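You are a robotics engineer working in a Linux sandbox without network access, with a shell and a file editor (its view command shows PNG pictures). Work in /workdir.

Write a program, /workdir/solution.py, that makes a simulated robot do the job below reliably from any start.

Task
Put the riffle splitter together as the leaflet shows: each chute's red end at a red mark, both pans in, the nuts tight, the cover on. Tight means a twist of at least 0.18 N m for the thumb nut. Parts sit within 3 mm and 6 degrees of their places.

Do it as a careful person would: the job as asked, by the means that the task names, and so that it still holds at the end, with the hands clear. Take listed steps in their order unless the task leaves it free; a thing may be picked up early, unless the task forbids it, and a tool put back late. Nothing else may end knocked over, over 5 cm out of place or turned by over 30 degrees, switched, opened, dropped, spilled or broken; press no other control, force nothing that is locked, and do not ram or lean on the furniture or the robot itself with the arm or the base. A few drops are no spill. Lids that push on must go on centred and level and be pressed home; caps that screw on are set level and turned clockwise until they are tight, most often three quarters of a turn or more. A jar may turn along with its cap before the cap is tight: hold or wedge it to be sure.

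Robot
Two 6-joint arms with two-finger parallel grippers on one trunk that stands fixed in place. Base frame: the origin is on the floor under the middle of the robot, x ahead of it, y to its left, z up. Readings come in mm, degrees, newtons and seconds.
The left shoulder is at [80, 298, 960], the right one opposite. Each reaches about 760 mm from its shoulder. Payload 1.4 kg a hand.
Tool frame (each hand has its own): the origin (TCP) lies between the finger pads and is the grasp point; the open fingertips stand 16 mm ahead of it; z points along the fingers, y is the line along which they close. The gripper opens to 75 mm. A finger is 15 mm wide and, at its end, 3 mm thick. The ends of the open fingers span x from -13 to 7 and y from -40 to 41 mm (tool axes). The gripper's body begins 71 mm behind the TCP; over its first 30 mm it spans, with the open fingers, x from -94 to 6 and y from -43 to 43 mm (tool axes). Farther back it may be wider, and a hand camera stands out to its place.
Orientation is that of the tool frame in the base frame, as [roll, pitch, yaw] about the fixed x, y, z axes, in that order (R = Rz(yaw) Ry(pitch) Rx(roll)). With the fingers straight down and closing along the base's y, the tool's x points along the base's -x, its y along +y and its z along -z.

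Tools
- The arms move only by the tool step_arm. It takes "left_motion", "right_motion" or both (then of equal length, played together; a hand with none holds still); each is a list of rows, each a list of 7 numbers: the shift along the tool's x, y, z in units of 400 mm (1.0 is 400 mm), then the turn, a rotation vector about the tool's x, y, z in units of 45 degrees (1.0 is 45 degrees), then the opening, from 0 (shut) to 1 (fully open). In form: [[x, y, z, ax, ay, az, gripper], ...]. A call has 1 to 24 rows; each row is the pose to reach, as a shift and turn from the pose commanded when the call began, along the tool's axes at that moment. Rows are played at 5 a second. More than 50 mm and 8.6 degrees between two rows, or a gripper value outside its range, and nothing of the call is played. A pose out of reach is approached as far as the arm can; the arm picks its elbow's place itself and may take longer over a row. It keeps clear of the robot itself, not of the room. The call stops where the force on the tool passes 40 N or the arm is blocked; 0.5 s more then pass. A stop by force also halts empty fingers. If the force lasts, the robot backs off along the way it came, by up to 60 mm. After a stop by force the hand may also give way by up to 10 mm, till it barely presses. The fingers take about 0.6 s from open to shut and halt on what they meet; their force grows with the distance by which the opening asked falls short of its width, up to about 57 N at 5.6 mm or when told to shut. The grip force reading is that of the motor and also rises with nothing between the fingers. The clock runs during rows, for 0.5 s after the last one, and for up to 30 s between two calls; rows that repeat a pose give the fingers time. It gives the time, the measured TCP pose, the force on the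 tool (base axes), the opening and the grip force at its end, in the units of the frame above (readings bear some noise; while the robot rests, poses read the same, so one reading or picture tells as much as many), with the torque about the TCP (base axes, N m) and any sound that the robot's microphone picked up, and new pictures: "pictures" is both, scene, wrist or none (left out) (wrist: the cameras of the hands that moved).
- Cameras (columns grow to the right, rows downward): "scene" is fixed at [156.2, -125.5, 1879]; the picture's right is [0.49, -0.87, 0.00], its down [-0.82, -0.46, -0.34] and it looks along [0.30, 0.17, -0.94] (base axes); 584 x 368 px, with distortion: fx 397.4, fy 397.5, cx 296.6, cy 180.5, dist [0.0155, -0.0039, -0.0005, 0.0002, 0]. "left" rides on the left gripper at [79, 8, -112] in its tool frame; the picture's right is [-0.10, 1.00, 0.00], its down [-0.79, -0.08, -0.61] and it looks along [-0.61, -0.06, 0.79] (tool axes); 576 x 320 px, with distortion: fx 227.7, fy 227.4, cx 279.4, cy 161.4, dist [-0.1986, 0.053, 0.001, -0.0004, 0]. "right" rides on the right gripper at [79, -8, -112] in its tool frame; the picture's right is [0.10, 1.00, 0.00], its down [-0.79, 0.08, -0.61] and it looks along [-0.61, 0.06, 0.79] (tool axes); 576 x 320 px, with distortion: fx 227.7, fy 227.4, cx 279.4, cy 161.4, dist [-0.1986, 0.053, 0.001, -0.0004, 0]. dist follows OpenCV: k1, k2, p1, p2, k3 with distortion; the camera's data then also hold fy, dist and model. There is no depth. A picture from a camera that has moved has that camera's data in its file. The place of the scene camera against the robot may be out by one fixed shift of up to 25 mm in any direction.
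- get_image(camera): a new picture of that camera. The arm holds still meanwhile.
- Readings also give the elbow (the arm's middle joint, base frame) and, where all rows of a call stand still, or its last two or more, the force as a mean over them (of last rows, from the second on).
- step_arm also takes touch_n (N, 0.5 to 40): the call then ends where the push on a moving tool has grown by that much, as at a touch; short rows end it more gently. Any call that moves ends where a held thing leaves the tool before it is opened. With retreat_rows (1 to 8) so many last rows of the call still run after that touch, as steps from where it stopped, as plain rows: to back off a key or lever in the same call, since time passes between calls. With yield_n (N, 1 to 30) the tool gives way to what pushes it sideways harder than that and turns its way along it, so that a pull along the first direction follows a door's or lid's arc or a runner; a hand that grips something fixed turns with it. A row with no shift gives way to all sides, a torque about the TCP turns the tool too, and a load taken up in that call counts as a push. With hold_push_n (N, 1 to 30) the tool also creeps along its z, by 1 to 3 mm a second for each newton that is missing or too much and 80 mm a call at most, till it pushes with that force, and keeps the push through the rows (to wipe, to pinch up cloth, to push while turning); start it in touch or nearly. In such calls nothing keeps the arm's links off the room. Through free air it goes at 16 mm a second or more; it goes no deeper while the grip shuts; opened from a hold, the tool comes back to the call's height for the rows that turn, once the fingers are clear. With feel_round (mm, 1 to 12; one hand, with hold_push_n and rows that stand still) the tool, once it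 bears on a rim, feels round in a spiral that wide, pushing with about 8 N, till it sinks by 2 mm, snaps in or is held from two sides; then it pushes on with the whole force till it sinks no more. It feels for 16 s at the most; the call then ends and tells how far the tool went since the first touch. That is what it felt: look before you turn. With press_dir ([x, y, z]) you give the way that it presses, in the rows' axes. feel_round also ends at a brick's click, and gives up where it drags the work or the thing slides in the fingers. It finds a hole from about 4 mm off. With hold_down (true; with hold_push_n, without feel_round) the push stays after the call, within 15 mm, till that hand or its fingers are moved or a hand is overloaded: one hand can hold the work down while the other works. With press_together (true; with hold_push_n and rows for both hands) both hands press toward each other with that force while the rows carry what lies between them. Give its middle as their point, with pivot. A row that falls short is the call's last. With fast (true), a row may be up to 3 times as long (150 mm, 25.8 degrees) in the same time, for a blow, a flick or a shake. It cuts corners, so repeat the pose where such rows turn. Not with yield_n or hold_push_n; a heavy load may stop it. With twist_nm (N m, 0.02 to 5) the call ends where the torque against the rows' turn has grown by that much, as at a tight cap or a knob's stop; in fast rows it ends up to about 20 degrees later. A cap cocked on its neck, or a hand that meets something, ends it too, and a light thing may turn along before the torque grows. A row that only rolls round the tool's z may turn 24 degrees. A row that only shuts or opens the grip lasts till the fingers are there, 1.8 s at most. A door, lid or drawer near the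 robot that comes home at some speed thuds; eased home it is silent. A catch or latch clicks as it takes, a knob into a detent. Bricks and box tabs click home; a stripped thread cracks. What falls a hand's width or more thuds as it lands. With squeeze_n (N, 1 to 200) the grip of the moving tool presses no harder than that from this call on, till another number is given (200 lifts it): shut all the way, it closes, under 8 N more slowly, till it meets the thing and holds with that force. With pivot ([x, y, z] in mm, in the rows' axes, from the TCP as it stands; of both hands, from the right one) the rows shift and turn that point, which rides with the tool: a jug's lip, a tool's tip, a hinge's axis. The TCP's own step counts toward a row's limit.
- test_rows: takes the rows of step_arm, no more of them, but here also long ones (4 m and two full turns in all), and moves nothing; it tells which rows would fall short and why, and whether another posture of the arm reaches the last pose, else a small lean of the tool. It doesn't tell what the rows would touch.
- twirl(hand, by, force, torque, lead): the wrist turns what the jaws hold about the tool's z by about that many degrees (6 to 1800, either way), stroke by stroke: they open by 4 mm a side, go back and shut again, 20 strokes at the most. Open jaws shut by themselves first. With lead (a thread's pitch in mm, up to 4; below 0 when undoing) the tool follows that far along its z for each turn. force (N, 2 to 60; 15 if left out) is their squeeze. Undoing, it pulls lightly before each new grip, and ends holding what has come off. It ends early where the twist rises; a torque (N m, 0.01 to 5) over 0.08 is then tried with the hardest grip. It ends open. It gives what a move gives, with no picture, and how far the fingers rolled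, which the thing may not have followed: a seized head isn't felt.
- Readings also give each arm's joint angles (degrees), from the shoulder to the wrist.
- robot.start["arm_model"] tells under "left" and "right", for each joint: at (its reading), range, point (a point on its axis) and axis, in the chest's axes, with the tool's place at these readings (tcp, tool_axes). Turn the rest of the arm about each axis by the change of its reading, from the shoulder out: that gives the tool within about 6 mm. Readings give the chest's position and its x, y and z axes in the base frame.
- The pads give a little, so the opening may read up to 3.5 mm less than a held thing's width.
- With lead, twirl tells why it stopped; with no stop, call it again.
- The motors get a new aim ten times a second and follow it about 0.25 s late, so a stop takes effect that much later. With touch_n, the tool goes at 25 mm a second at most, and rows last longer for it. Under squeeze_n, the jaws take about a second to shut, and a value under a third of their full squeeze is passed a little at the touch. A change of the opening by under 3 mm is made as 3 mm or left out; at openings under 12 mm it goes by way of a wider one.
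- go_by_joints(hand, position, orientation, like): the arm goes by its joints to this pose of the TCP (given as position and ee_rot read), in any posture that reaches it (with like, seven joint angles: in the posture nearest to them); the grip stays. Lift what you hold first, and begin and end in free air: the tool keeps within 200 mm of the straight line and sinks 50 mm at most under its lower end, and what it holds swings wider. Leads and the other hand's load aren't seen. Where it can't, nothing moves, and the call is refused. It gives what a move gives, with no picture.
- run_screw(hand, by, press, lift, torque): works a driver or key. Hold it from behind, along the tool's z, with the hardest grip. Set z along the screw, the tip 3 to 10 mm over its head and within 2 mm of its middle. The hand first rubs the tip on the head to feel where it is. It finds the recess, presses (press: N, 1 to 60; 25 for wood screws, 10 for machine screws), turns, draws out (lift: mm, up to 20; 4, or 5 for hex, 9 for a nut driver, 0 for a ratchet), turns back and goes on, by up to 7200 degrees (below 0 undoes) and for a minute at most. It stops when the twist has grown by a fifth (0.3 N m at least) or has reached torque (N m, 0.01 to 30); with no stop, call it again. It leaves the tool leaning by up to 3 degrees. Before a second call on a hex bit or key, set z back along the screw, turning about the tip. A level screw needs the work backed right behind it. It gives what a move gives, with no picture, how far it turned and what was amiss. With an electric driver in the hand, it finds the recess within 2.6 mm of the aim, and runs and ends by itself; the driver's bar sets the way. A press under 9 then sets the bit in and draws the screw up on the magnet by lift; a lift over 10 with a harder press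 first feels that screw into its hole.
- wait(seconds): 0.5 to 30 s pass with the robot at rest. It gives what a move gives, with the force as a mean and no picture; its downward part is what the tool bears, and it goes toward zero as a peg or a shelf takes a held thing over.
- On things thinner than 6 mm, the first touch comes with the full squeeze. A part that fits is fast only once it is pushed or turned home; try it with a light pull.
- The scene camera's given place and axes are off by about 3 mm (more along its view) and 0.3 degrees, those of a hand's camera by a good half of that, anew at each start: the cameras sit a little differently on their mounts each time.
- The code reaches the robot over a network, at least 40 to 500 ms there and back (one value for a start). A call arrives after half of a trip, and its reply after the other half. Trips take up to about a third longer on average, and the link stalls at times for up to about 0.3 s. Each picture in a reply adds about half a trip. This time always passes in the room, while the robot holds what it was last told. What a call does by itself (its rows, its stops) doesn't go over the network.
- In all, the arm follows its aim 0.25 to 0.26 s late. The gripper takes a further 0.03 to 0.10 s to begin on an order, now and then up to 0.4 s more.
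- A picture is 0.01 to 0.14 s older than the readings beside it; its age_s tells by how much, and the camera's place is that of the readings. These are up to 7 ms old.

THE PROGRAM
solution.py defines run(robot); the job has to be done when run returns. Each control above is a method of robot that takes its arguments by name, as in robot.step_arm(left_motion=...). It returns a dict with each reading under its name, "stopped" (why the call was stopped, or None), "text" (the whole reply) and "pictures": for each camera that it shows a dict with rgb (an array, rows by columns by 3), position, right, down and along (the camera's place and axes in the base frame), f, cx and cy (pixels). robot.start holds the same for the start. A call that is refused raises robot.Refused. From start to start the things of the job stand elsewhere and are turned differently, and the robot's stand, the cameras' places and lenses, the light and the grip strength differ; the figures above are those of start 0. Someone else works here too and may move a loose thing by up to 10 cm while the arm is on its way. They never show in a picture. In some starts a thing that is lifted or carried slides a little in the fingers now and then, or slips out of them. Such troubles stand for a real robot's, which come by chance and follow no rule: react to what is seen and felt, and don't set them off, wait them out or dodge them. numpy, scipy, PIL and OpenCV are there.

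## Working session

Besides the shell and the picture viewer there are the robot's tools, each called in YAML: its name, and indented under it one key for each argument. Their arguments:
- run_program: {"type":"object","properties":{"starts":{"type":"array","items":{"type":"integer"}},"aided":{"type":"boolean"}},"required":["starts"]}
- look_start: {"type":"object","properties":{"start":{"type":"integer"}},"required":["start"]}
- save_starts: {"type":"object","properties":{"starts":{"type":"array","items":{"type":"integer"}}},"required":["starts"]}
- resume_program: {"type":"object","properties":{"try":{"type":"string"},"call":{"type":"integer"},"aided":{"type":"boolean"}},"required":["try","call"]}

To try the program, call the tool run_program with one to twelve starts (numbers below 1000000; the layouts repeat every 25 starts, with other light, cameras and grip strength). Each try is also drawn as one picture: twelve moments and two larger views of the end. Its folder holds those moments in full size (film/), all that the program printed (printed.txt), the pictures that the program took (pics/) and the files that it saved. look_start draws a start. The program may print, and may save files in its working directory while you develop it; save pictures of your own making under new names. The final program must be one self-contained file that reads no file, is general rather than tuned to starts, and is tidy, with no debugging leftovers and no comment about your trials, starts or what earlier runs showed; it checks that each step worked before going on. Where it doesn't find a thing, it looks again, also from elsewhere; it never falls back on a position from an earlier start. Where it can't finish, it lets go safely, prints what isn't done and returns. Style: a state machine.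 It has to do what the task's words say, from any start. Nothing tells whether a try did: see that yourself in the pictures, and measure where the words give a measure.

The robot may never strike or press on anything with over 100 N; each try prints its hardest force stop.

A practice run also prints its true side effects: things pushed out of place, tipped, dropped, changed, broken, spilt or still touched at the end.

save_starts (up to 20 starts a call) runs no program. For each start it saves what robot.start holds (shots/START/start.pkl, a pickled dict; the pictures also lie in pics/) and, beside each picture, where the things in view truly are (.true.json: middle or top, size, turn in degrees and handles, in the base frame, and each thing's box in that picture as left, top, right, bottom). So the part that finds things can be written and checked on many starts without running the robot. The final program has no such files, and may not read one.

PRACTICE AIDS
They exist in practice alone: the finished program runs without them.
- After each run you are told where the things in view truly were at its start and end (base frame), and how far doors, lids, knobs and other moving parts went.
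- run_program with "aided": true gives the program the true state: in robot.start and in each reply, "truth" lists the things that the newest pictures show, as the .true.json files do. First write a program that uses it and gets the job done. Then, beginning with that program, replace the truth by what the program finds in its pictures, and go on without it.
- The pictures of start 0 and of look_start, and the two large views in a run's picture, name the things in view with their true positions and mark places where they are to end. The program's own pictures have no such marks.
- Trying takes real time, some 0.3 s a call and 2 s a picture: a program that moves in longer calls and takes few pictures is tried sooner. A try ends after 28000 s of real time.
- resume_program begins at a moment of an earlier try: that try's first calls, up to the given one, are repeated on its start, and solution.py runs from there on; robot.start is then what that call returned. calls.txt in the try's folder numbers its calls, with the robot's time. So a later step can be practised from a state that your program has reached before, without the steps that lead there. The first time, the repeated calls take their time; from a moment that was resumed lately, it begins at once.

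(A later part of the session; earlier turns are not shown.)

```bash
cd /workdir; cat src/k_hands.py src/l_nuts.py
```

```text
# ---------------------------------------------------------------- handling the parts

SLOP = dict(chute=(.3, 1.5, .3), pan=(2, 1.5, 1), hopper=(3, 1.5, 1), nut=(.5, 3, .5), cover=(1, 2, 1.5))   # degrees in the fingers
SWEEPS = ((3.5, 6), (4.5, 8), (3, 5), (5, 9), (4, 7), (6, 9))           # how far to rub, slowly one way and fast the other
UNLIMITED = 200                                                       # the squeeze that stands for the full one


class Hands(Eyes):
    """Takes parts, sets them down and fits them, watching each through the hand's camera."""

    def confirm(self, arm, part):
        """Makes sure that a part is still where it was seen."""
        self.belief.loosen(part.index, RESTING * 9)
        self.review(arm, self.look(arm))
        if part.holder is self.frame and part.match < 0.2 < part.shown / 80:
            self.lose(part, arm)
        if part not in self.belief.parts:
            raise Trouble('the %s is not where it was' % part.kind)

    def look_at_load(self, arm, watcher=None, slide=1.0):
        """Looks at a held part, which may have slid between the pads."""
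        load = arm.load()
        if not arm.gripping():
            raise Trouble('the %s has slipped' % load.kind)
        self.belief.loosen(load.index, about(inv(load.pose), spread(slide, .05, slide, *SLOP[load.kind])))
        view = self.look(watcher or arm)
        if not watcher:
            self.refit(load, view, arm, about(inv(load.pose), spread(4, .05, 4, .5, 7, .5)))
        note('  held', gap(SAME, arm.grip.pose @ load.pose).round(1), load.shown, load.match)  # DEV

    def take(self, part, arm, grip):
        guide, seen = Guide(arm, arm, SAME, part, (2, 1.2, 1.5, 1.5, 2.5, 1.5)), part.where()

        def above(height):
            return inv(part.where()) @ shift(z=height) @ part.where() @ grip.pose

        self.use(arm)
        arm.travel(guide.tool(above(HOVER)), grip.opening, look=True)
        self.confirm(arm, part)
        if np.abs(gap(seen, part.where())).max() > 14:
            raise Trouble('the %s has been moved' % part.kind)
        guide.settle(above(HOVER), (14, 14, 18, 9, 9, 9), 2)
        guide.steer(above(20))
        guide.settle(above(20), (5, 3, 5, 4, 5, 4), 2)
        guide.steer(grip.pose, look=True)
        self.look(arm)
        guide.settle(grip.pose, (2.5, 2.5, 2.5, 2.5, 4, 2.5), 3)
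        miss = guide.miss(grip.pose)
        arm.grip = grip
        arm.fingers(0, squeeze_n=UNLIMITED)
        note('  take', miss.round(1), 'width', arm.width, part.shown, part.match)  # DEV
        if not arm.gripping():
            arm.fingers(grip.opening)
            raise Trouble('the fingers missed the %s' % part.kind)
        tool = grip.pose @ nudge(SAME, -miss * (1, 0, 1, 0, 1, 0))
        part.source, part.seat = part.where(), None
        part.put(arm, arm.where() @ inv(tool), about(tool, spread(1.2, .15, 1.2, *SLOP[part.kind])))
        arm.rise(HOVER, look=True)
        self.look_at_load(arm, slide=0.5)

    def let_go(self, arm, opening, holder, pose, doubt):
        """Opens the fingers and lifts them off; the part is expected at pose on its new holder."""
        part = arm.load()
        arm.fingers(opening)
        part.put(holder, holder.where() @ pose if holder else pose, doubt)
        if holder:
            self.unchecked.append(part)
        arm.rise(HOVER, look=True)

    def set_down(self, move):
        arm, place = move.arm, shift(*move.goal[:3, 3])
        guide = Guide(arm, move.part, inv(move.goal) @ place, Part(self.belief, None, place, None), (2, 2, 1, 1, 1, 2))
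        arm.travel(guide.tool(shift(z=HOVER)), look=True)
        self.look_at_load(arm, slide=2)
        guide.steer(shift(z=9))
        guide.settle(shift(z=6), (4, 4, 4, 2.5, 2.5, 4), 2)
        guide.steer(shift(z=-2.5), free=False)
        note('  down', guide.miss(SAME).round(1))  # DEV
        rest = place @ flat(*guide.where()[:2, 3], 0, yaw_of(guide.where())) @ inv(guide.point)
        self.let_go(arm, move.grip.opening, None, rest, about(guide.point, ON_BENCH))
        self.confirm(arm, move.part)

    def guide_load(self, move, point, tolerance):
        """A guide for that point of the load which is to end at point on the frame."""
        return Guide(move.arm, move.part, inv(move.goal) @ shift(*point), self.frame, tolerance)

    def bring(self, guide, goal):
        """Carries the load to goal over the frame, and looks at both."""
        guide.arm.travel(guide.tool(goal), look=True)
        self.look_at_load(guide.arm, slide=2)
        if self.frame.match < 0.25 < self.frame.shown / 160:
            self.belief.loosen(self.frame.index, spread(15, 15, 0, 0, 0, 4))
            guide.arm.fixed = False
            raise Trouble('the frame is not where it was')

    def fit_chute(self, move):
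        """Dips the chute's near corner into the slot, then levels it, and lets it drop the last bit."""
        slot = move.goal[1, 3]
        guide = self.guide_load(move, (-CHUTE_END, slot, SLOT_FLOOR), (1.3, .4, 1.8, 1, 2, .7))
        gate = -1.5 * np.sign(slot) * (abs(slot) > 4 * SLOT_PITCH)          # a tower stands close by each end slot

        def at(x, y, z, pitch=10):
            return shift(x - CHUTE_END, slot + y, z) @ ry(-pitch)

        self.bring(guide, at(3, gate, 128))
        for _, sweep in SWEEPS:
            if guide.height() > SHELF_TOP - 6:
                guide.settle(at(3, gate, 120), (5, 1.4 if gate else 2.4, 10, 3, 4, 2.5), 4)
                guide.steer(at(3, gate, 99), free=False)
                guide.rub(lambda x, y: at(3, gate + y, SHELF_TOP - 3), (0, sweep), SHELF_TOP - 6, 1)
            if guide.height() < SHELF_TOP - 6:
                guide.settle(at(3, 0, 97), (2.2, .7, 3.5, 1.5, 3, 1), 3)
                guide.steer(at(3, 0, 83), free=False)
                guide.rub(lambda x, y: at(3 + x, y, RAIL_TOP - 3), (3, sweep), RAIL_TOP - 4, 1)
                note('  dip', guide.miss(at(3, 0, 82)).round(1))  # DEV
            if guide.height() < RAIL_TOP - 3:
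                guide.steer(at(-3, 0, 82, 8), free=False)
                guide.steer(at(-2, 0, 76, 0), free=False)
                note('  level', guide.miss(at(-2, 0, 76, 0)).round(1))  # DEV
                if apply(guide.where(), 2 * CHUTE_END * EX)[2] < RAIL_TOP - 5.5:
                    return self.let_go(move.arm, move.grip.width + 9, self.frame, move.goal, spread(1, 1, 3, 2, 2, 1))
            move.arm.glide(guide.tool(at(3, gate, max(guide.height() + 9, 102))), look=True)
            self.look_at_load(move.arm)
        raise Trouble('the chute does not go into its slot')

    def fit_pan(self, move):
        """Sets the pan's front end into the bay first, then lowers the end that is held and centres the whole."""
        end, side = grip_end(move.goal, move.grip), np.sign(move.goal[0, 3])
        front = move.goal[:3, 3] - end * PAN_END * EY
        guide, back = self.guide_load(move, front, (.7, 1, 1.5, .8, 1.5, .6)), max(move.along, 9)
        whole = Guide(move.arm, move.part, SAME, self.frame, (.5, 1, 1.5, .8, 1.5, .7))

        def at(x, y, z, slope):
            return shift(*front) @ shift(side * x, end * y, z) @ rx(end * slope)

        self.bring(guide, at(10, back, 30, 8))
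        for x in (1, 0, 2.5, -1, 1, 3):
            guide.steer(at(x + 1, back, 16, 8), look=True)
            self.look_at_load(move.arm, slide=0.3)
            guide.settle(at(x, back, 13, 8), (1.5, 3, 3.5, 2, 2.5, 1.2), 4)
            guide.steer(at(x, back, 0, 8), free=False, look=True)
            self.look_at_load(move.arm, slide=0.3)
            note('  front', guide.miss(at(0, back, 0, 8)).round(1))  # DEV
            if guide.height() < RIM_TOP - 3:
                break
        else:
            raise Trouble('the pan does not go into its bay')
        if not move.along:
            guide.steer(at(0, -2, 1.5, 4.5), free=False)
        rest = at(0, move.along, 0, pan_slope(move.along)) @ inv(guide.point)
        for _ in range(4):
            whole.steer(shift(z=3) @ rest, free=False, look=True)
            self.look_at_load(move.arm, slide=0.3)
            whole.settle(shift(z=2.5) @ rest, (1, 3, 2.5, 1.5, 4, 1), 4)
            whole.steer(rest, free=False)
            note('  rest', whole.miss(rest).round(1))  # DEV
            if abs(whole.miss(rest)[0]) < 1.5 and abs(whole.miss(rest)[5]) < 1.5:
                break
        sideways = (whole.where()[:3, 3] - rest[:3, 3]) * (1, 1, 0)
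        self.let_go(move.arm, move.grip.width + RELEASE, self.frame, shift(*sideways) @ rest, spread(2, 2, 2, 1.5, 2, 1))

    def push_pan(self, pan, goal, end, push):
        """Pushes a pan along its bay with the fingertips until it drops in."""
        arm = push.arm
        guide = Guide(arm, arm, push.tip, self.frame, (.8, .8, 1.5, 3, 3, 3))

        def at(back, up=0):
            return push.place @ shift(0, end * back, up)

        self.use(arm)
        arm.travel(guide.tool(at(end * pan.pose[1, 3] + 12, HOVER)), PUSH_OPENING, look=True)
        self.look(arm)
        guide.steer(at(end * pan.pose[1, 3] + 12, 15))
        guide.settle(at(end * pan.pose[1, 3] + 8), (2, 5, 3, 5, 5, 5), 3)
        self.unchecked.append(pan)
        for along in (40, 10, 0, -1.5, -3, -5):
            if along < end * pan.pose[1, 3] - 1.5:
                arm.glide(guide.tool(at(along)), 3, free=False, look=True)
                reached = min(end * (guide.where()[1, 3] - push.place[1, 3]), end * pan.pose[1, 3])
                front = goal[:3, 3] - end * PAN_END * EY
                pose = shift(*front) @ shift(y=end * max(reached, -2)) @ rx(end * pan_slope(reached)) @ shift(*-front) @ goal
                pan.put(self.frame, self.frame.where() @ pose, spread(2, 2.5, 1.5, 1, 1, 1.2))
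                self.look(arm)
                note('  pushed', along, round(reached, 1), gap(goal, pan.pose).round(1), pan.shown, pan.match)  # DEV
        arm.glide(guide.tool(at(14, 4)))
        arm.rise(HOVER, look=True)

    def thread(self, guide, at, sweep):
        """Lowers a hole of the load over a stud, along at(z, x, y); says whether it is on."""
        guide.steer(at(STUD_TOP + 8), look=True)
        self.look_at_load(guide.arm, slide=0.3)
        guide.settle(at(STUD_TOP + 4), 2 * guide.tolerance, 4)
        guide.steer(at(STUD_TOP - 6), free=False)
        guide.rub(lambda x, y: at(STUD_TOP - 2, x, y), sweep, STUD_TOP - 6)
        guide.steer(at(STUD_TOP - 11), free=False, look=True)
        self.look_at_load(guide.arm, slide=0.3)
        note('  on stud', guide.miss(at(STUD_TOP)).round(1))  # DEV
        return self.on_stud(guide)

    @staticmethod
    def on_stud(guide):
        x, y, z = guide.where()[:3, 3]
        return z < STUD_TOP - 4.3 and np.hypot(x, abs(y) - STUD_Y) < 6

    def fit_hopper(self, move):
        """Threads the near ear onto its stud, then swings the far ear onto the other while the free hand watches."""
        arm, end = move.arm, grip_end(move.goal, move.grip)
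        watcher = next(other for other in self.arms if other is not arm)
        near, far = (self.guide_load(move, (0, k * STUD_Y, SHELF_TOP), tolerance)
                     for k, tolerance in ((end, (.45, .45, 1.5, .6, .8, .6)), (-end, (.6, 1.5, 1.5, .6, .8, .3))))

        def at(z, x=0, y=0, slope=4.5, yaw=0):
            return shift(x, end * STUD_Y + y, z) @ rz(yaw) @ rx(-end * slope)

        def beyond(slope, x=0, y=0):
            return at(119, 0, y, slope, np.degrees(end * x / (2 * STUD_Y))) @ shift(y=-2 * end * STUD_Y)

        self.bring(near, at(150))
        self.look_at(watcher, apply(self.frame.where(), (0, -end * STUD_Y, STUD_TOP)), 40 * end, 24, 70)
        for slow, fast in 2 * SWEEPS:
            if not (self.on_stud(near) or self.thread(near, at, (slow, fast))):
                continue
            for _ in range(3):
                self.look_at_load(arm, watcher, 0.1)
                note('  far ear', far.miss(beyond(4)).round(1))  # DEV
                if np.all(np.abs(far.miss(beyond(4))[[0, 2, 4]]) < (2.5, 6, 2.5)):
                    break
                far.steer(beyond(4), free=False)
            far.steer(beyond(1), free=False)
            far.rub(lambda y, x: beyond(2, x, y), (slow, 1.6 * fast), STUD_TOP - 7)
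            far.steer(beyond(0), free=False)
            self.look_at_load(arm, watcher, 0.1)
            note('  far in', far.miss(beyond(0)).round(1), near.height())  # DEV
            if self.on_stud(far) and self.on_stud(near):
                break
        else:
            raise Trouble('the hopper does not go onto the studs')
        near.steer(at(SHELF_TOP - 2, slope=0), free=False)
        self.let_go(arm, move.grip.width + RELEASE, self.frame, move.goal, spread(1, 1, 3, 1, 2, .5))
        self.look(watcher)

    def fit_nut(self, move):
        """Lowers the nut over its stud until it rests on the thread."""
        guide = self.guide_load(move, move.goal[:3, 3], (.45, .45, 1.5, 1.2, 1.2, 4))

        def at(z, x=0, y=0):
            return shift(x, move.goal[1, 3] + y, z)

        self.bring(guide, at(160))
        if not any(self.thread(guide, at, sweep) for sweep in 2 * SWEEPS):
            raise Trouble('the nut does not go onto its stud')
        self.let_go(move.arm, move.grip.width + RELEASE, self.frame, move.goal, spread(1, 1, 3, 2, 2, .1))

    def fit_cover(self, move):
        """Dips one corner of the cover's plug into the hopper, slides it into the hopper's corner, and levels it."""
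        arm, whole = move.arm, self.guide_load(move, move.goal[:3, 3], (.5, .5, 1.5, .5, .8, .4))
        self.bring(whole, shift(z=COVER_SEAT + HOVER))
        for (i, j), sweep in zip(2 * ((1, 1), (-1, -1), (1, -1), (-1, 1)), SWEEPS):
            corner = self.guide_load(move, (i * PLUG[0], j * PLUG[1], COVER_SEAT), (1.2, 1.2, 1.5, .6, 1, .4))

            def at(out, z, slant):
                return shift(i * (PLUG[0] + out), j * (PLUG[1] + out), COVER_SEAT + z) @ ry(5 * i * slant) @ rx(-2.5 * j * slant)

            corner.steer(at(-5, 17, 1), look=True)
            self.look_at_load(arm, slide=0.3)
            corner.settle(at(-5, 13, 1), (2.5, 2.5, 3, 1.2, 2, .7), 3)
            corner.steer(at(-5, 1, 1), free=False)
            corner.steer(at(7, 1, 1), free=False)
            corner.steer(at(5, -3, 0), free=False)
            note('  corner', corner.miss(at(0, 0, 0)).round(1), whole.height())  # DEV
            whole.rub(lambda x, y: shift(x, y, COVER_SEAT), sweep, COVER_SEAT + 1)
            whole.steer(shift(z=COVER_SEAT - 4), free=False, look=True)
            self.look_at_load(arm, slide=0.3)
            note('  cover', whole.miss(shift(z=COVER_SEAT)).round(1))  # DEV
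            if whole.height() < COVER_SEAT + 2.5:
                break
        self.let_go(arm, move.grip.width + RELEASE, self.frame, move.goal, spread(2, 2, 3, 1, 2, 1))


# ---------------------------------------------------------------- tightening a nut

NUT_OPENING = 38.0
LIGHT, FIRM, HARDEST = 18, 45, 60                       # squeezes in N; a light grip slips on a nut that is down
TIGHT = 0.3                                             # N m beyond the joints' friction; the task asks for 0.18


class Wrench:
    """Turns a nut down clockwise, stroke by stroke, and proves it tight."""

    def __init__(self, eyes, nut):
        self.eyes, self.nut, self.stud = eyes, nut, shift(y=np.sign(nut.pose[1, 3]) * STUD_Y)
        self.arm, self.lean, self.yaws = max((self.stroke(arm, lean) for arm in eyes.arms for lean in (10, 18, 25, 32, 40, 47)),
                                             key=lambda way: min(len(way[2]), 11) - way[1] / 100)
        if len(self.yaws) < 4:
            raise Trouble('there is no room to turn the nut')
        self.guide = Guide(self.arm, self.arm, SAME, eyes.frame, (1.5, 1.5, 1.5, 2, 2, 3))
        note('strokes', self.arm.side, self.lean, self.yaws[0], self.yaws[-1])  # DEV

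    def hand(self, z, yaw, lean=None):
        return self.stud @ shift(z=z) @ round_hold(5, yaw, lean or self.lean)

    def stroke(self, arm, lean):
        """The longest run of turns that this arm can make round the nut at this lean."""
        obstacles, best, run = self.eyes.belief.walls + [(part.shape, part.where()) for part in self.eyes.belief.parts
                                                         if part is not self.nut], [], []
        for yaw in range(130, -131, -10):
            pose = self.eyes.frame.where() @ self.hand(NUT_SEAT - 0.6, yaw, lean)
            free = (arm.room(pose) > 5 and arm.room(shift(z=HOVER) @ pose) > 3
                    and clearance(hand_pieces(arm.sign, pose, NUT_OPENING), obstacles, 4) > 3)
            run = run + [yaw] if free else []
            best = max(best, run, key=len)
        return arm, lean, best

    def height(self):
        """Looks how far down the nut is."""
        self.eyes.belief.loosen(self.nut.index, spread(.1, .1, .8, .1, .1, 0))
        self.eyes.look(self.arm)
        if self.nut.match < 0.2:
            raise Trouble('the nut is not on its stud')
        return self.nut.pose[2, 3]

    def twist(self, z, yaws, squeeze, look=False):
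        """One stroke and the way back; gives the twist felt at its end. With no squeeze the fingers stay open."""
        arm = self.arm
        self.guide.settle(self.hand(z, yaws[0]), (2.2, 2.2, 2.2, 3, 3, 6), 3)
        if squeeze:
            arm.fingers(0, squeeze_n=squeeze)
            if not 21 < arm.width < 28:
                raise Trouble('the fingers missed the nut')
        self.guide.trace([self.hand(z - 1.5, yaw) for yaw in yaws[1:]], free=False)
        moment = arm.reply[arm.side + '_moment'][2]
        note('  twist', squeeze, round(z, 1), moment, arm.width, self.guide.miss(self.hand(z, yaws[-1])).round(1))  # DEV
        if squeeze:
            arm.fingers(NUT_OPENING, squeeze_n=UNLIMITED)
        self.guide.trace([self.hand(z, yaw) for yaw in yaws[-2::-1]], look=look)
        return moment

    def tighten(self):
        arm, z, middle = self.arm, self.nut.pose[2, 3], self.yaws[len(self.yaws) // 2]
        self.eyes.use(arm)
        arm.travel(self.guide.tool(self.hand(z + 25, self.yaws[0])), NUT_OPENING, look=True)
        z, moments, squeeze = self.height(), [], FIRM
        self.guide.settle(self.hand(z + 12, self.yaws[0]), (4, 4, 4, 4, 4, 8), 2)
        for count in range(int(12 * 360 / (self.yaws[0] - self.yaws[-1]))):
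            look = count % 3 == 2 or z < NUT_SEAT + 1
            moments.append(self.twist(z, self.yaws, LIGHT, look))
            z = self.height() if look else z - (self.yaws[0] - self.yaws[-1]) / 360
            if z < NUT_SEAT + 0.3 or z < NUT_SEAT + 1.5 and moments[-1] > np.median(moments) + 0.07:
                self.guide.trace([self.hand(z, yaw) for yaw in self.yaws if yaw > middle])
                short = np.linspace(middle + 10, middle - 10, 6)
                idle = self.twist(z, short, 0)
                gained = self.twist(z, short, squeeze) - idle
                if gained > TIGHT:
                    arm.rise(HOVER, look=True)
                    return
                squeeze = HARDEST if gained > 0.15 else squeeze
                self.guide.trace([self.hand(z, yaw) for yaw in self.yaws[::-1] if yaw > middle])
        raise Trouble('the nut does not get tight')
```

```bash
cd /workdir; cat src/c_parts.py src/g_grips.py src/m_job.py
```

```text
# ---------------------------------------------------------------- the parts
# Each part has its origin in the middle of its underside, z up. The frame, the pans, the hopper and
# the cover are long in y; a chute is long in x, with its red end toward +x.

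COUNTS = dict(hopper=1, cover=1, pan=2, chute=10, nut=2)
PLATE_TOP, RIM_TOP, SLOT_FLOOR, RAIL_TOP, SHELF_TOP, STUD_TOP = 7.4, 15.5, 62.0, 92.5, 113.3, 131.0
SLOT_PITCH, BAY_X, STUD_Y = 18.03, 61.2, 128.3
CHUTE_END, PAN_END, PLUG = 26.0, 87.0, (42, 90)   # half lengths, and half sizes of the cover's plug
NUT_SEAT, NUT_LOOSE, COVER_SEAT = 117.4, 123.3, 151.3


def frame_shape():
    s = Shape()
    s.box((-100, 100), (-142, 142), (6.6, PLATE_TOP), BLUE)
    s.box((-30, 30), (-89.2, 89.2), (SLOT_FLOOR - 1, SLOT_FLOOR), STEEL)
    for k in (1, -1):
        s.box((-29.3, 29.3), (k * 89.2, k * 94.4), (PLATE_TOP, SHELF_TOP), BLUE)
        s.box((-15.9, 15.9), (k * 94.4, k * 142.3), (SHELF_TOP - 7, SHELF_TOP), BLUE)
        s.box((k * 93, k * 97), (-93, 93), (PLATE_TOP, RIM_TOP), BLUE)
        s.box((-93, 93), (k * 89, k * 93), (PLATE_TOP, RIM_TOP), BLUE, False)
        s.rod((0, k * STUD_Y, SHELF_TOP), (0, k * STUD_Y, STUD_TOP), 3.3, STEEL)
        s.rod((0, k * STUD_Y, 8), (0, k * STUD_Y, 107), 5, STEEL, False)
        inner, outer, low = k * 27, k * 29.1, 86.2
        s.box((inner, outer), (-89.2, 89.2), (low, RAIL_TOP), STEEL, False)
        for y in k * SLOT_PITCH * np.arange(4.5, -4, -2):
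            for end in (1, -1):
                s.mark((inner, y + end * 5.8, RAIL_TOP), (outer, y + end * 5.8, RAIL_TOP), end * EY, EZ)
                s.mark((outer, y + end * 5.8, low), (outer, y + end * 5.8, RAIL_TOP), end * EY, k * EX)
            s.mark((inner, y - 4, RAIL_TOP), (inner, y + 4, RAIL_TOP), -k * EX, EZ)
            s.mark((outer, y - 4, low), (outer, y + 4, low), -EZ, k * EX)
    for y in SLOT_PITCH * np.arange(-4, 5):
        s.box((-27, 27), (y - .8, y + .8), (SLOT_FLOOR, 92), STEEL, False)
        s.rim((-24, y, 92), (24, y, 92))
    return s


def chute_shape():
    s = Shape()
    s.box((-25.9, 25.9), (-7.3, 7.3), (0, 50), STEEL, LOWER)
    s.box((18.5, 26), (-5.75, 5.75), (42.5, 50.1), RED, False)
    for k in (1, -1):
        s.rim((-24, k * 6.45, 50), (16, k * 6.45, 50))
        s.mark((19, k * 5.75, 50), (25.5, k * 5.75, 50), k * EY, EZ)
    s.mark((18.5, -4.5, 50), (18.5, 4.5, 50), -EX, EZ)
    s.mark((25.8, -4.5, 50), (25.8, 4.5, 50), EX, EZ)
    s.rim((-25.1, -4.5, 50), (-25.1, 4.5, 50))
    return s


def pan_shape():
    s = Shape()
    s.tub((26.5, 85.8), (29.6, PAN_END), (0, 42), 1.2, LOWER)
    s.box((-26.5, 26.5), (-85.8, 85.8), (0, 1), STEEL, False)
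    s.rims_round(29, 86.4, 42, RIM)
    return s


def hopper_shape():
    s = Shape()
    s.tub((26.3, 94), (46.1, 94.2), (0, 37.5), 2, LOWER)
    s.tub((46.1, 94.2), (46.1, 94.2), (37.5, 46), 2, False)
    for k in (1, -1):
        s.box((-15.5, 15.5), (k * 94, k * 142), (0, 3.8), STEEL)
    s.rims_round(45.1, 93.2, 46, RIDGE)
    return s


def cover_shape():
    s = Shape()
    s.box((-47, 47), (-95, 95), (9, 9.5), STEEL)
    s.rod((0, 0, 20.4), (0, 0, 33), 12.4, BLACK)
    s.rod((0, 0, 9.5), (0, 0, 20.4), 6, BLACK, False)
    s.box((-PLUG[0], PLUG[0]), (-PLUG[1], PLUG[1]), (0, 9), STEEL, False)
    return s


def nut_shape():
    s = Shape()
    s.rod((0, 0, 6), (0, 0, 16), 13, BLACK)
    s.rod((0, 0, 0), (0, 0, 6), 7, BLACK, False)
    return s


def leaflet_shape():
    """The leaflet leans back; its origin is the middle of its foot."""
    s = Shape(60)
    s.block([(x, y, z) for z, near in ((0, 0), (280, 101)) for x, y in ((near, -210), (110, -210), (110, 210), (near, 210))],
            STEEL, False)
    return s


SHAPES = dict(frame=frame_shape(), chute=chute_shape(), pan=pan_shape(), hopper=hopper_shape(), cover=cover_shape(),
              nut=nut_shape(), leaflet=leaflet_shape())


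def finger_corners(width, side):
    """Corners of a finger's hull in the tool frame."""
    steps = ((16, -3, 3), (-10, -27, 7.6), (-40, -55, 19.6), (-55, -94, 25), (-71, -94, 25))
    return np.array([(x, side * (width / 2 + y), z) for z, back, thick in steps for x in (6, back) for y in (0, thick)])


def finger_shape(side):
    s = Shape(7)
    steps = ((16, -8, 3), (-12.5, -29, 7.3), (-40, -55, 18.7), (-58, -94, 20))
    rings = [[(6.5, 0, z), (back, 0, z), (back, side * thick, z), (6.5, side * thick, z)] for z, back, thick in steps]
    for lower, upper in zip(rings, rings[1:]):
        s.block(lower + upper, BLACK, False)
    return s


def palm_shape():
    """The gripper's body and the wrist, with some room to spare."""
    s = Shape(14)
    s.box((-97, 8), (-45, 45), (-104, -53), BLACK, False)
    s.rod((-44, 0, -104), (-44, 0, -205), 38, BLACK, False)
    return s


def camera_shape(sign):
    s = Shape(12)
    s.box((69, 105), (9 * sign - 18, 9 * sign + 18), (-140, -102), BLACK, False)
    s.rod((-10, 0, -122), (72, 0, -122), 11, BLACK, False)
    return s


FINGERS = {side: finger_shape(side) for side in (1, -1)}
CAMERAS = {sign: camera_shape(sign) for sign in (1, -1)}
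PALM = palm_shape()


def hand_pieces(sign, tool, width):
    return ([(FINGERS[side], tool @ shift(y=side * width / 2)) for side in (1, -1)]
            + [(PALM, tool), (CAMERAS[sign], tool)])

# ---------------------------------------------------------------- ways to hold each part
# A grip is the tool's pose on the part, the width between the pads, the opening to come with, a cost,
# and whether it will do for fitting the part or only for moving it about the bench.

Grip = namedtuple('Grip', 'pose width opening cost fitting')
FINGERTIP = 16.0


def hold(tip, yaw, lean, roll=0.0):
    """Tool pose with the middle of the fingertips at tip; a lean points the fingers away from the camera."""
    return shift(*tip) @ rz(yaw) @ rx(roll) @ ry(-lean) @ DOWN @ shift(z=-FINGERTIP)


def both_ways(grips):
    return grips + [grip._replace(pose=rz(180) @ grip.pose) for grip in grips]


def chute_grips():
    leans = (-55, -45, -30, -15, 0, 10, 20, 30, 38, 45, 55)
    faces = [Grip(hold((x, 0, 36 + abs(lean) / 8), 0, lean), 14.5, opening, abs(lean - 10) / 30 + abs(x) / 15 + (opening < 30) / 2, True)
             for lean in leans for x in (0, -12) for opening in (34, 26)]
    ends = [Grip(hold((0, 0, 36 + abs(lean) / 8), 90, lean), 52, 68, 1 + abs(lean) / 30, False) for lean in leans]
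    return both_ways(faces + ends)


def pan_grips():
    leans = (0, 8, 15, 22, 30, 38, 45, 52)
    ends = [Grip(hold((x, y, 24), 0, lean), 2, 22, lean / 60 + abs(x) / 30, True)
            for lean in leans for x in (-12, 0, 10, 16) for y in (86.2, -86.2)]
    sides = [Grip(hold((x, y, 24), 90, lean, np.sign(x) * 3.4), 2, 22, 0.5 + lean / 60 + abs(y) / 100, False)
             for lean in leans for x in (27.7, -27.7) for y in (-60, -30, 0, 30, 60)]
    return both_ways(ends + sides)


def hopper_grips():
    return both_ways([Grip(hold((x, y, 24), 0, lean), 2, 22, abs(lean - 10) / 40 + abs(x) / 30, True)
                      for lean in (0, 10, 18, 26, 34) for x in (0, -12) for y in (93.1, -93.1)])


def round_hold(low, yaw, lean):
    """Tool pose on an upright knob, with the fingertips down to the height low."""
    return rz(yaw) @ hold((lean / 10, 0, low + lean / 8), 0, lean)


def round_grips(low, width):
    return [Grip(round_hold(low, yaw, lean), width, width + 18, abs(lean - 10) / 40, True)
            for lean in (0, 10, 20, 28, 35, 41, 46, 50) for yaw in range(0, 360, 15)]


def nut_grips():
    """Besides the plain ones, grips that fetch a nut from the end of the reach or from beside something."""
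    return round_grips(4, 26) + [Grip(hold((1, 0, 3.5 + lean / 8 + abs(roll) / 4), yaw, lean, roll), 26, 38, 2 + abs(roll) / 8, False)
                                 for lean in (36, 42, 46, 48, 50) for yaw in range(-30, 31, 5) for roll in (-20, -10, 0, 10, 20)]


GRIPS = dict(chute=chute_grips(), pan=pan_grips(), hopper=hopper_grips(), nut=nut_grips(), cover=round_grips(18, 25))


# ---------------------------------------------------------------- the job as a state machine

State = Enum('State', 'SURVEY SEARCH CHOOSE TAKE SET_DOWN FIT PUSH CHECK TIGHTEN INSPECT RECOVER FINISH')
MOST_TROUBLES = 30


class Job(Hands):
    """Each state is a method that does one step and returns the next state."""

    def __init__(self, robot):
        super().__init__(robot)
        self.steps, self.move, self.short_pan, self.inspected = [], None, None, True
        self.tight, self.failures, self.troubles = set(), Counter(), []

    def run(self):
        state = State.SURVEY
        while state:
            note('==', state.name)  # DEV
            dump_job(self, state)  # DEV
            try:
                state = getattr(self, 'do_' + state.name.lower())()
            except (Trouble, self.robot.Refused) as trouble:
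                note('TROUBLE', trouble)  # DEV
                self.troubles.append(str(trouble))
                state = State.RECOVER if len(self.troubles) < MOST_TROUBLES else State.FINISH

    # -- the state of the work

    def occupant(self, seat):
        return next((part for part in self.belief.parts if part.seat is seat), None)

    def open_seats(self):
        """The empty seats of the first step that is not complete."""
        return next(filter(None, ([seat for seat in step if not self.occupant(seat)] for step in self.steps)), [])

    def slack_nuts(self):
        return [nut for nut in self.parts('nut') if nut.seat and nut not in self.tight]

    def places(self, kind, part=None):
        """The poses in the seats of a kind that hold no other part, each with its seat."""
        return [(seat, pose) for step in self.steps for seat in step if seat.kind == kind and self.occupant(seat) in (None, part)
                for pose in seat.poses]

    def nearest(self, part):
        """The seat that a part on the frame is nearest to, its pose there, and the way from that to the part."""
        return min(((seat, pose, gap(pose, part.pose)) for seat, pose in self.places(part.kind, part)),
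                   key=lambda option: np.linalg.norm(option[2]))

    def in_place(self, part):
        seat, _, offset = self.nearest(part)
        note('  seat', seat.name, offset.round(1), part.shown, part.match)  # DEV
        if part.kind == 'nut':
            return np.abs(offset[:2]).max() < 3 and offset[2] < 3.5
        return np.all(np.abs(offset) < (2.8 if self.failures[part] else 2.4, 3, 2.5, 4, 5, 4))

    def short(self, part):
        """Whether this is a pan that lies in line with its bay but not yet in it."""
        offset = np.abs(self.nearest(part)[2])
        return part.kind == 'pan' and offset[0] < 7 and offset[1] > 2 and offset[2] > 2 and offset[3:].max() < 10

    def last_arm(self):
        return min(self.arms, key=lambda arm: (arm.picture is None, arm.parked))

    def planner(self):
        return Planner(self.arms, self.frame, self.bench, self.failures)

    # -- the states

    def do_survey(self):
        self.survey()
        self.steps = self.steps or leaflet_steps(self.label_votes > 0)
        return State.SEARCH if self.missing() else State.CHOOSE

    def do_search(self):
        """Looks for missing parts: where one was lost, and then all over the bench."""
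        self.wary(True)
        while self.lost:
            arm, kind, pose = self.lost.pop()
            self.retrieve(arm, kind, pose, [pose for _, pose in self.places(kind)])
        for arm in sorted(self.arms, key=lambda arm: (arm.sign > 0) != bool({'chute', 'pan'} & set(self.missing()))):
            self.sweep(arm, SIDE_VIEWS[::-1], toppled=True)
        self.wary(False)
        note('missing', self.missing())  # DEV
        return State.CHOOSE

    def do_choose(self):
        seats, self.move = self.open_seats(), None
        if not any(arm.load() for arm in self.arms):
            if self.unchecked:
                return State.CHECK
            if self.slack_nuts():
                return State.TIGHTEN
            if not self.inspected and (not seats or seats[0].kind == 'hopper'):
                return State.INSPECT
        if not seats:
            return State.FINISH
        spare = self.steps[1] if seats[0] in self.steps[0] else []
        self.move = move = self.planner().next_move(seats, spare)
        if not move:
            self.troubles.append('no way to fill the seat of the %s' % seats[0].name)
            self.failures['plans'] += 1
            self.unchecked = [part for part in self.belief.parts if part.holder is self.frame and not part.seat]
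            return State.SEARCH if self.failures['plans'] < 4 else State.FINISH
        note('MOVE', move.part.kind, move.part.where()[:3, 3].round(), move.arm.side, 'to', move.seat.name if move.seat else move.goal[:2, 3].round(), 'cost', round(move.cost, 1), 'lean', round(np.degrees(np.arcsin(-move.grip.pose[2, 0]))), 'along', move.along)  # DEV
        return State.TAKE if not move.arm.load() else State.FIT if move.seat else State.SET_DOWN

    def do_take(self):
        self.failures['since the take'] = 0
        self.take(self.move.part, self.move.arm, self.move.grip)
        return State.FIT if self.move.seat else State.SET_DOWN

    def do_set_down(self):
        self.set_down(self.move)
        return State.CHOOSE

    def do_fit(self):
        getattr(self, 'fit_' + self.move.part.kind)(self.move)
        self.inspected = False
        return State.CHECK

    def do_check(self):
        """Looks, if need be from more sides, whether a part on the frame has come to rest in a seat."""
        part, arm = self.unchecked.pop(), self.last_arm()
        part.seat = None
        self.look(arm)
        for yaw, lean in SECOND_LOOKS:
            if part.match > 0.3 and part.shown >= 8 and (self.in_place(part) or self.short(part)):
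                break
            self.use(arm)
            self.belief.loosen(part.index, spread(1, 1, 2, 1, 1, 1))
            aim = part.where()[:3, 3] + (0, 0.6 * arm.sign * part.shape.high[1], part.shape.high[2])
            self.refit(part, self.look_at(arm, aim, yaw, lean, 60), arm, spread(3, 3, 9, 5, 7, 3))
        if part.match < 0.2:
            self.lose(part, arm)
        elif self.in_place(part):
            part.seat = self.nearest(part)[0]
            return State.CHOOSE
        elif self.short(part) and self.failures['push', part] < 4:
            self.short_pan = part
            return State.PUSH
        self.failures[part] += 1
        raise Trouble('the %s is not in its seat' % part.kind)

    def do_push(self):
        pan = self.short_pan
        self.failures['push', pan] += 1
        goal, end = self.nearest(pan)[1], int(np.sign(pan.pose[1, 3]))
        push = self.planner().pushes(pan, goal, end, abs(pan.pose[1, 3]))
        if not push:
            raise Trouble('there is no room to push the pan')
        note('push', push.arm.side, push.cost, push.place[:3, 3])  # DEV
        self.push_pan(pan, goal, end, push)
        return State.CHECK

    def do_tighten(self):
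        nut = self.slack_nuts()[0]
        try:
            Wrench(self, nut).tighten()
        except Trouble:
            self.unchecked.append(nut)
            raise
        self.tight.add(nut)
        return State.CHOOSE

    def do_inspect(self):
        """Looks once more at the parts that lie loose in their seats: before the hopper hides the chutes, and at the end."""
        self.inspected, arm = True, self.last_arm()
        kinds = ('pan', 'chute' if self.open_seats() else 'cover')
        parts = [part for part in self.belief.parts if part.seat and part.kind in kinds]
        for part in parts:
            self.belief.loosen(part.index, spread(.5, .5, 1, .5, .5, .5))
        self.use(arm)
        self.look_at_frame(arm, *FRAME_VIEWS[1])
        self.look(arm)
        self.unchecked += [part for part in parts if part.shown >= 20 and (part.match < 0.15 or not self.in_place(part))]
        return State.CHOOSE

    def do_recover(self):
        """Gets the hands clear after a trouble, and notes what has been dropped and what has failed."""
        move, self.move = self.move, None
        if move:
            self.failures.update([move.part, move.seat and move.seat.name, 'since the take'])
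            self.failures[move.part, move.arm, id(move.arm.grip if move.arm.load() else move.grip)] += 2
            if self.failures[move.part] > 3 and move.part.holder is None and move.part in self.belief.parts:
                self.lose(move.part, move.arm)
        for arm in self.arms:
            if arm.load():
                arm.fingers(0)
                if not arm.gripping():
                    self.lose(arm.load(), arm)
            elif arm.opening < 1 < arm.width:
                arm.fingers(arm.width + RELEASE, squeeze_n=UNLIMITED)
            if not arm.parked and clearance(arm.pieces(arm.where(), arm.width), arm.obstacles(), 12) < 12:
                arm.rise(HOVER)
        if not all(arm.fixed for arm in self.arms) or not self.steps:
            return State.SURVEY
        self.wary(False)
        return State.SEARCH if self.missing() and not any(arm.load() for arm in self.arms) else State.CHOOSE

    def do_finish(self):
        """Puts down what is held, takes the hands clear and tells what is not done."""
        for arm in 3 * self.arms:
            with suppress(Trouble, self.robot.Refused):
                if arm.load() and arm.gripping():
                    self.set_down(self.planner().put_away(arm.load()))
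                arm.park()
        undone = ['the %s is not in place' % seat.name for step in self.steps or leaflet_steps(True) for seat in step if not self.occupant(seat)]
        undone += ['the %s is not tight' % nut.seat.name for nut in self.slack_nuts()]
        print('Not done: %s. Last trouble: %s.' % ('; '.join(undone), self.troubles[-1]) if undone else 'The splitter is assembled.')


def run(robot):
    Job(robot).run()
```

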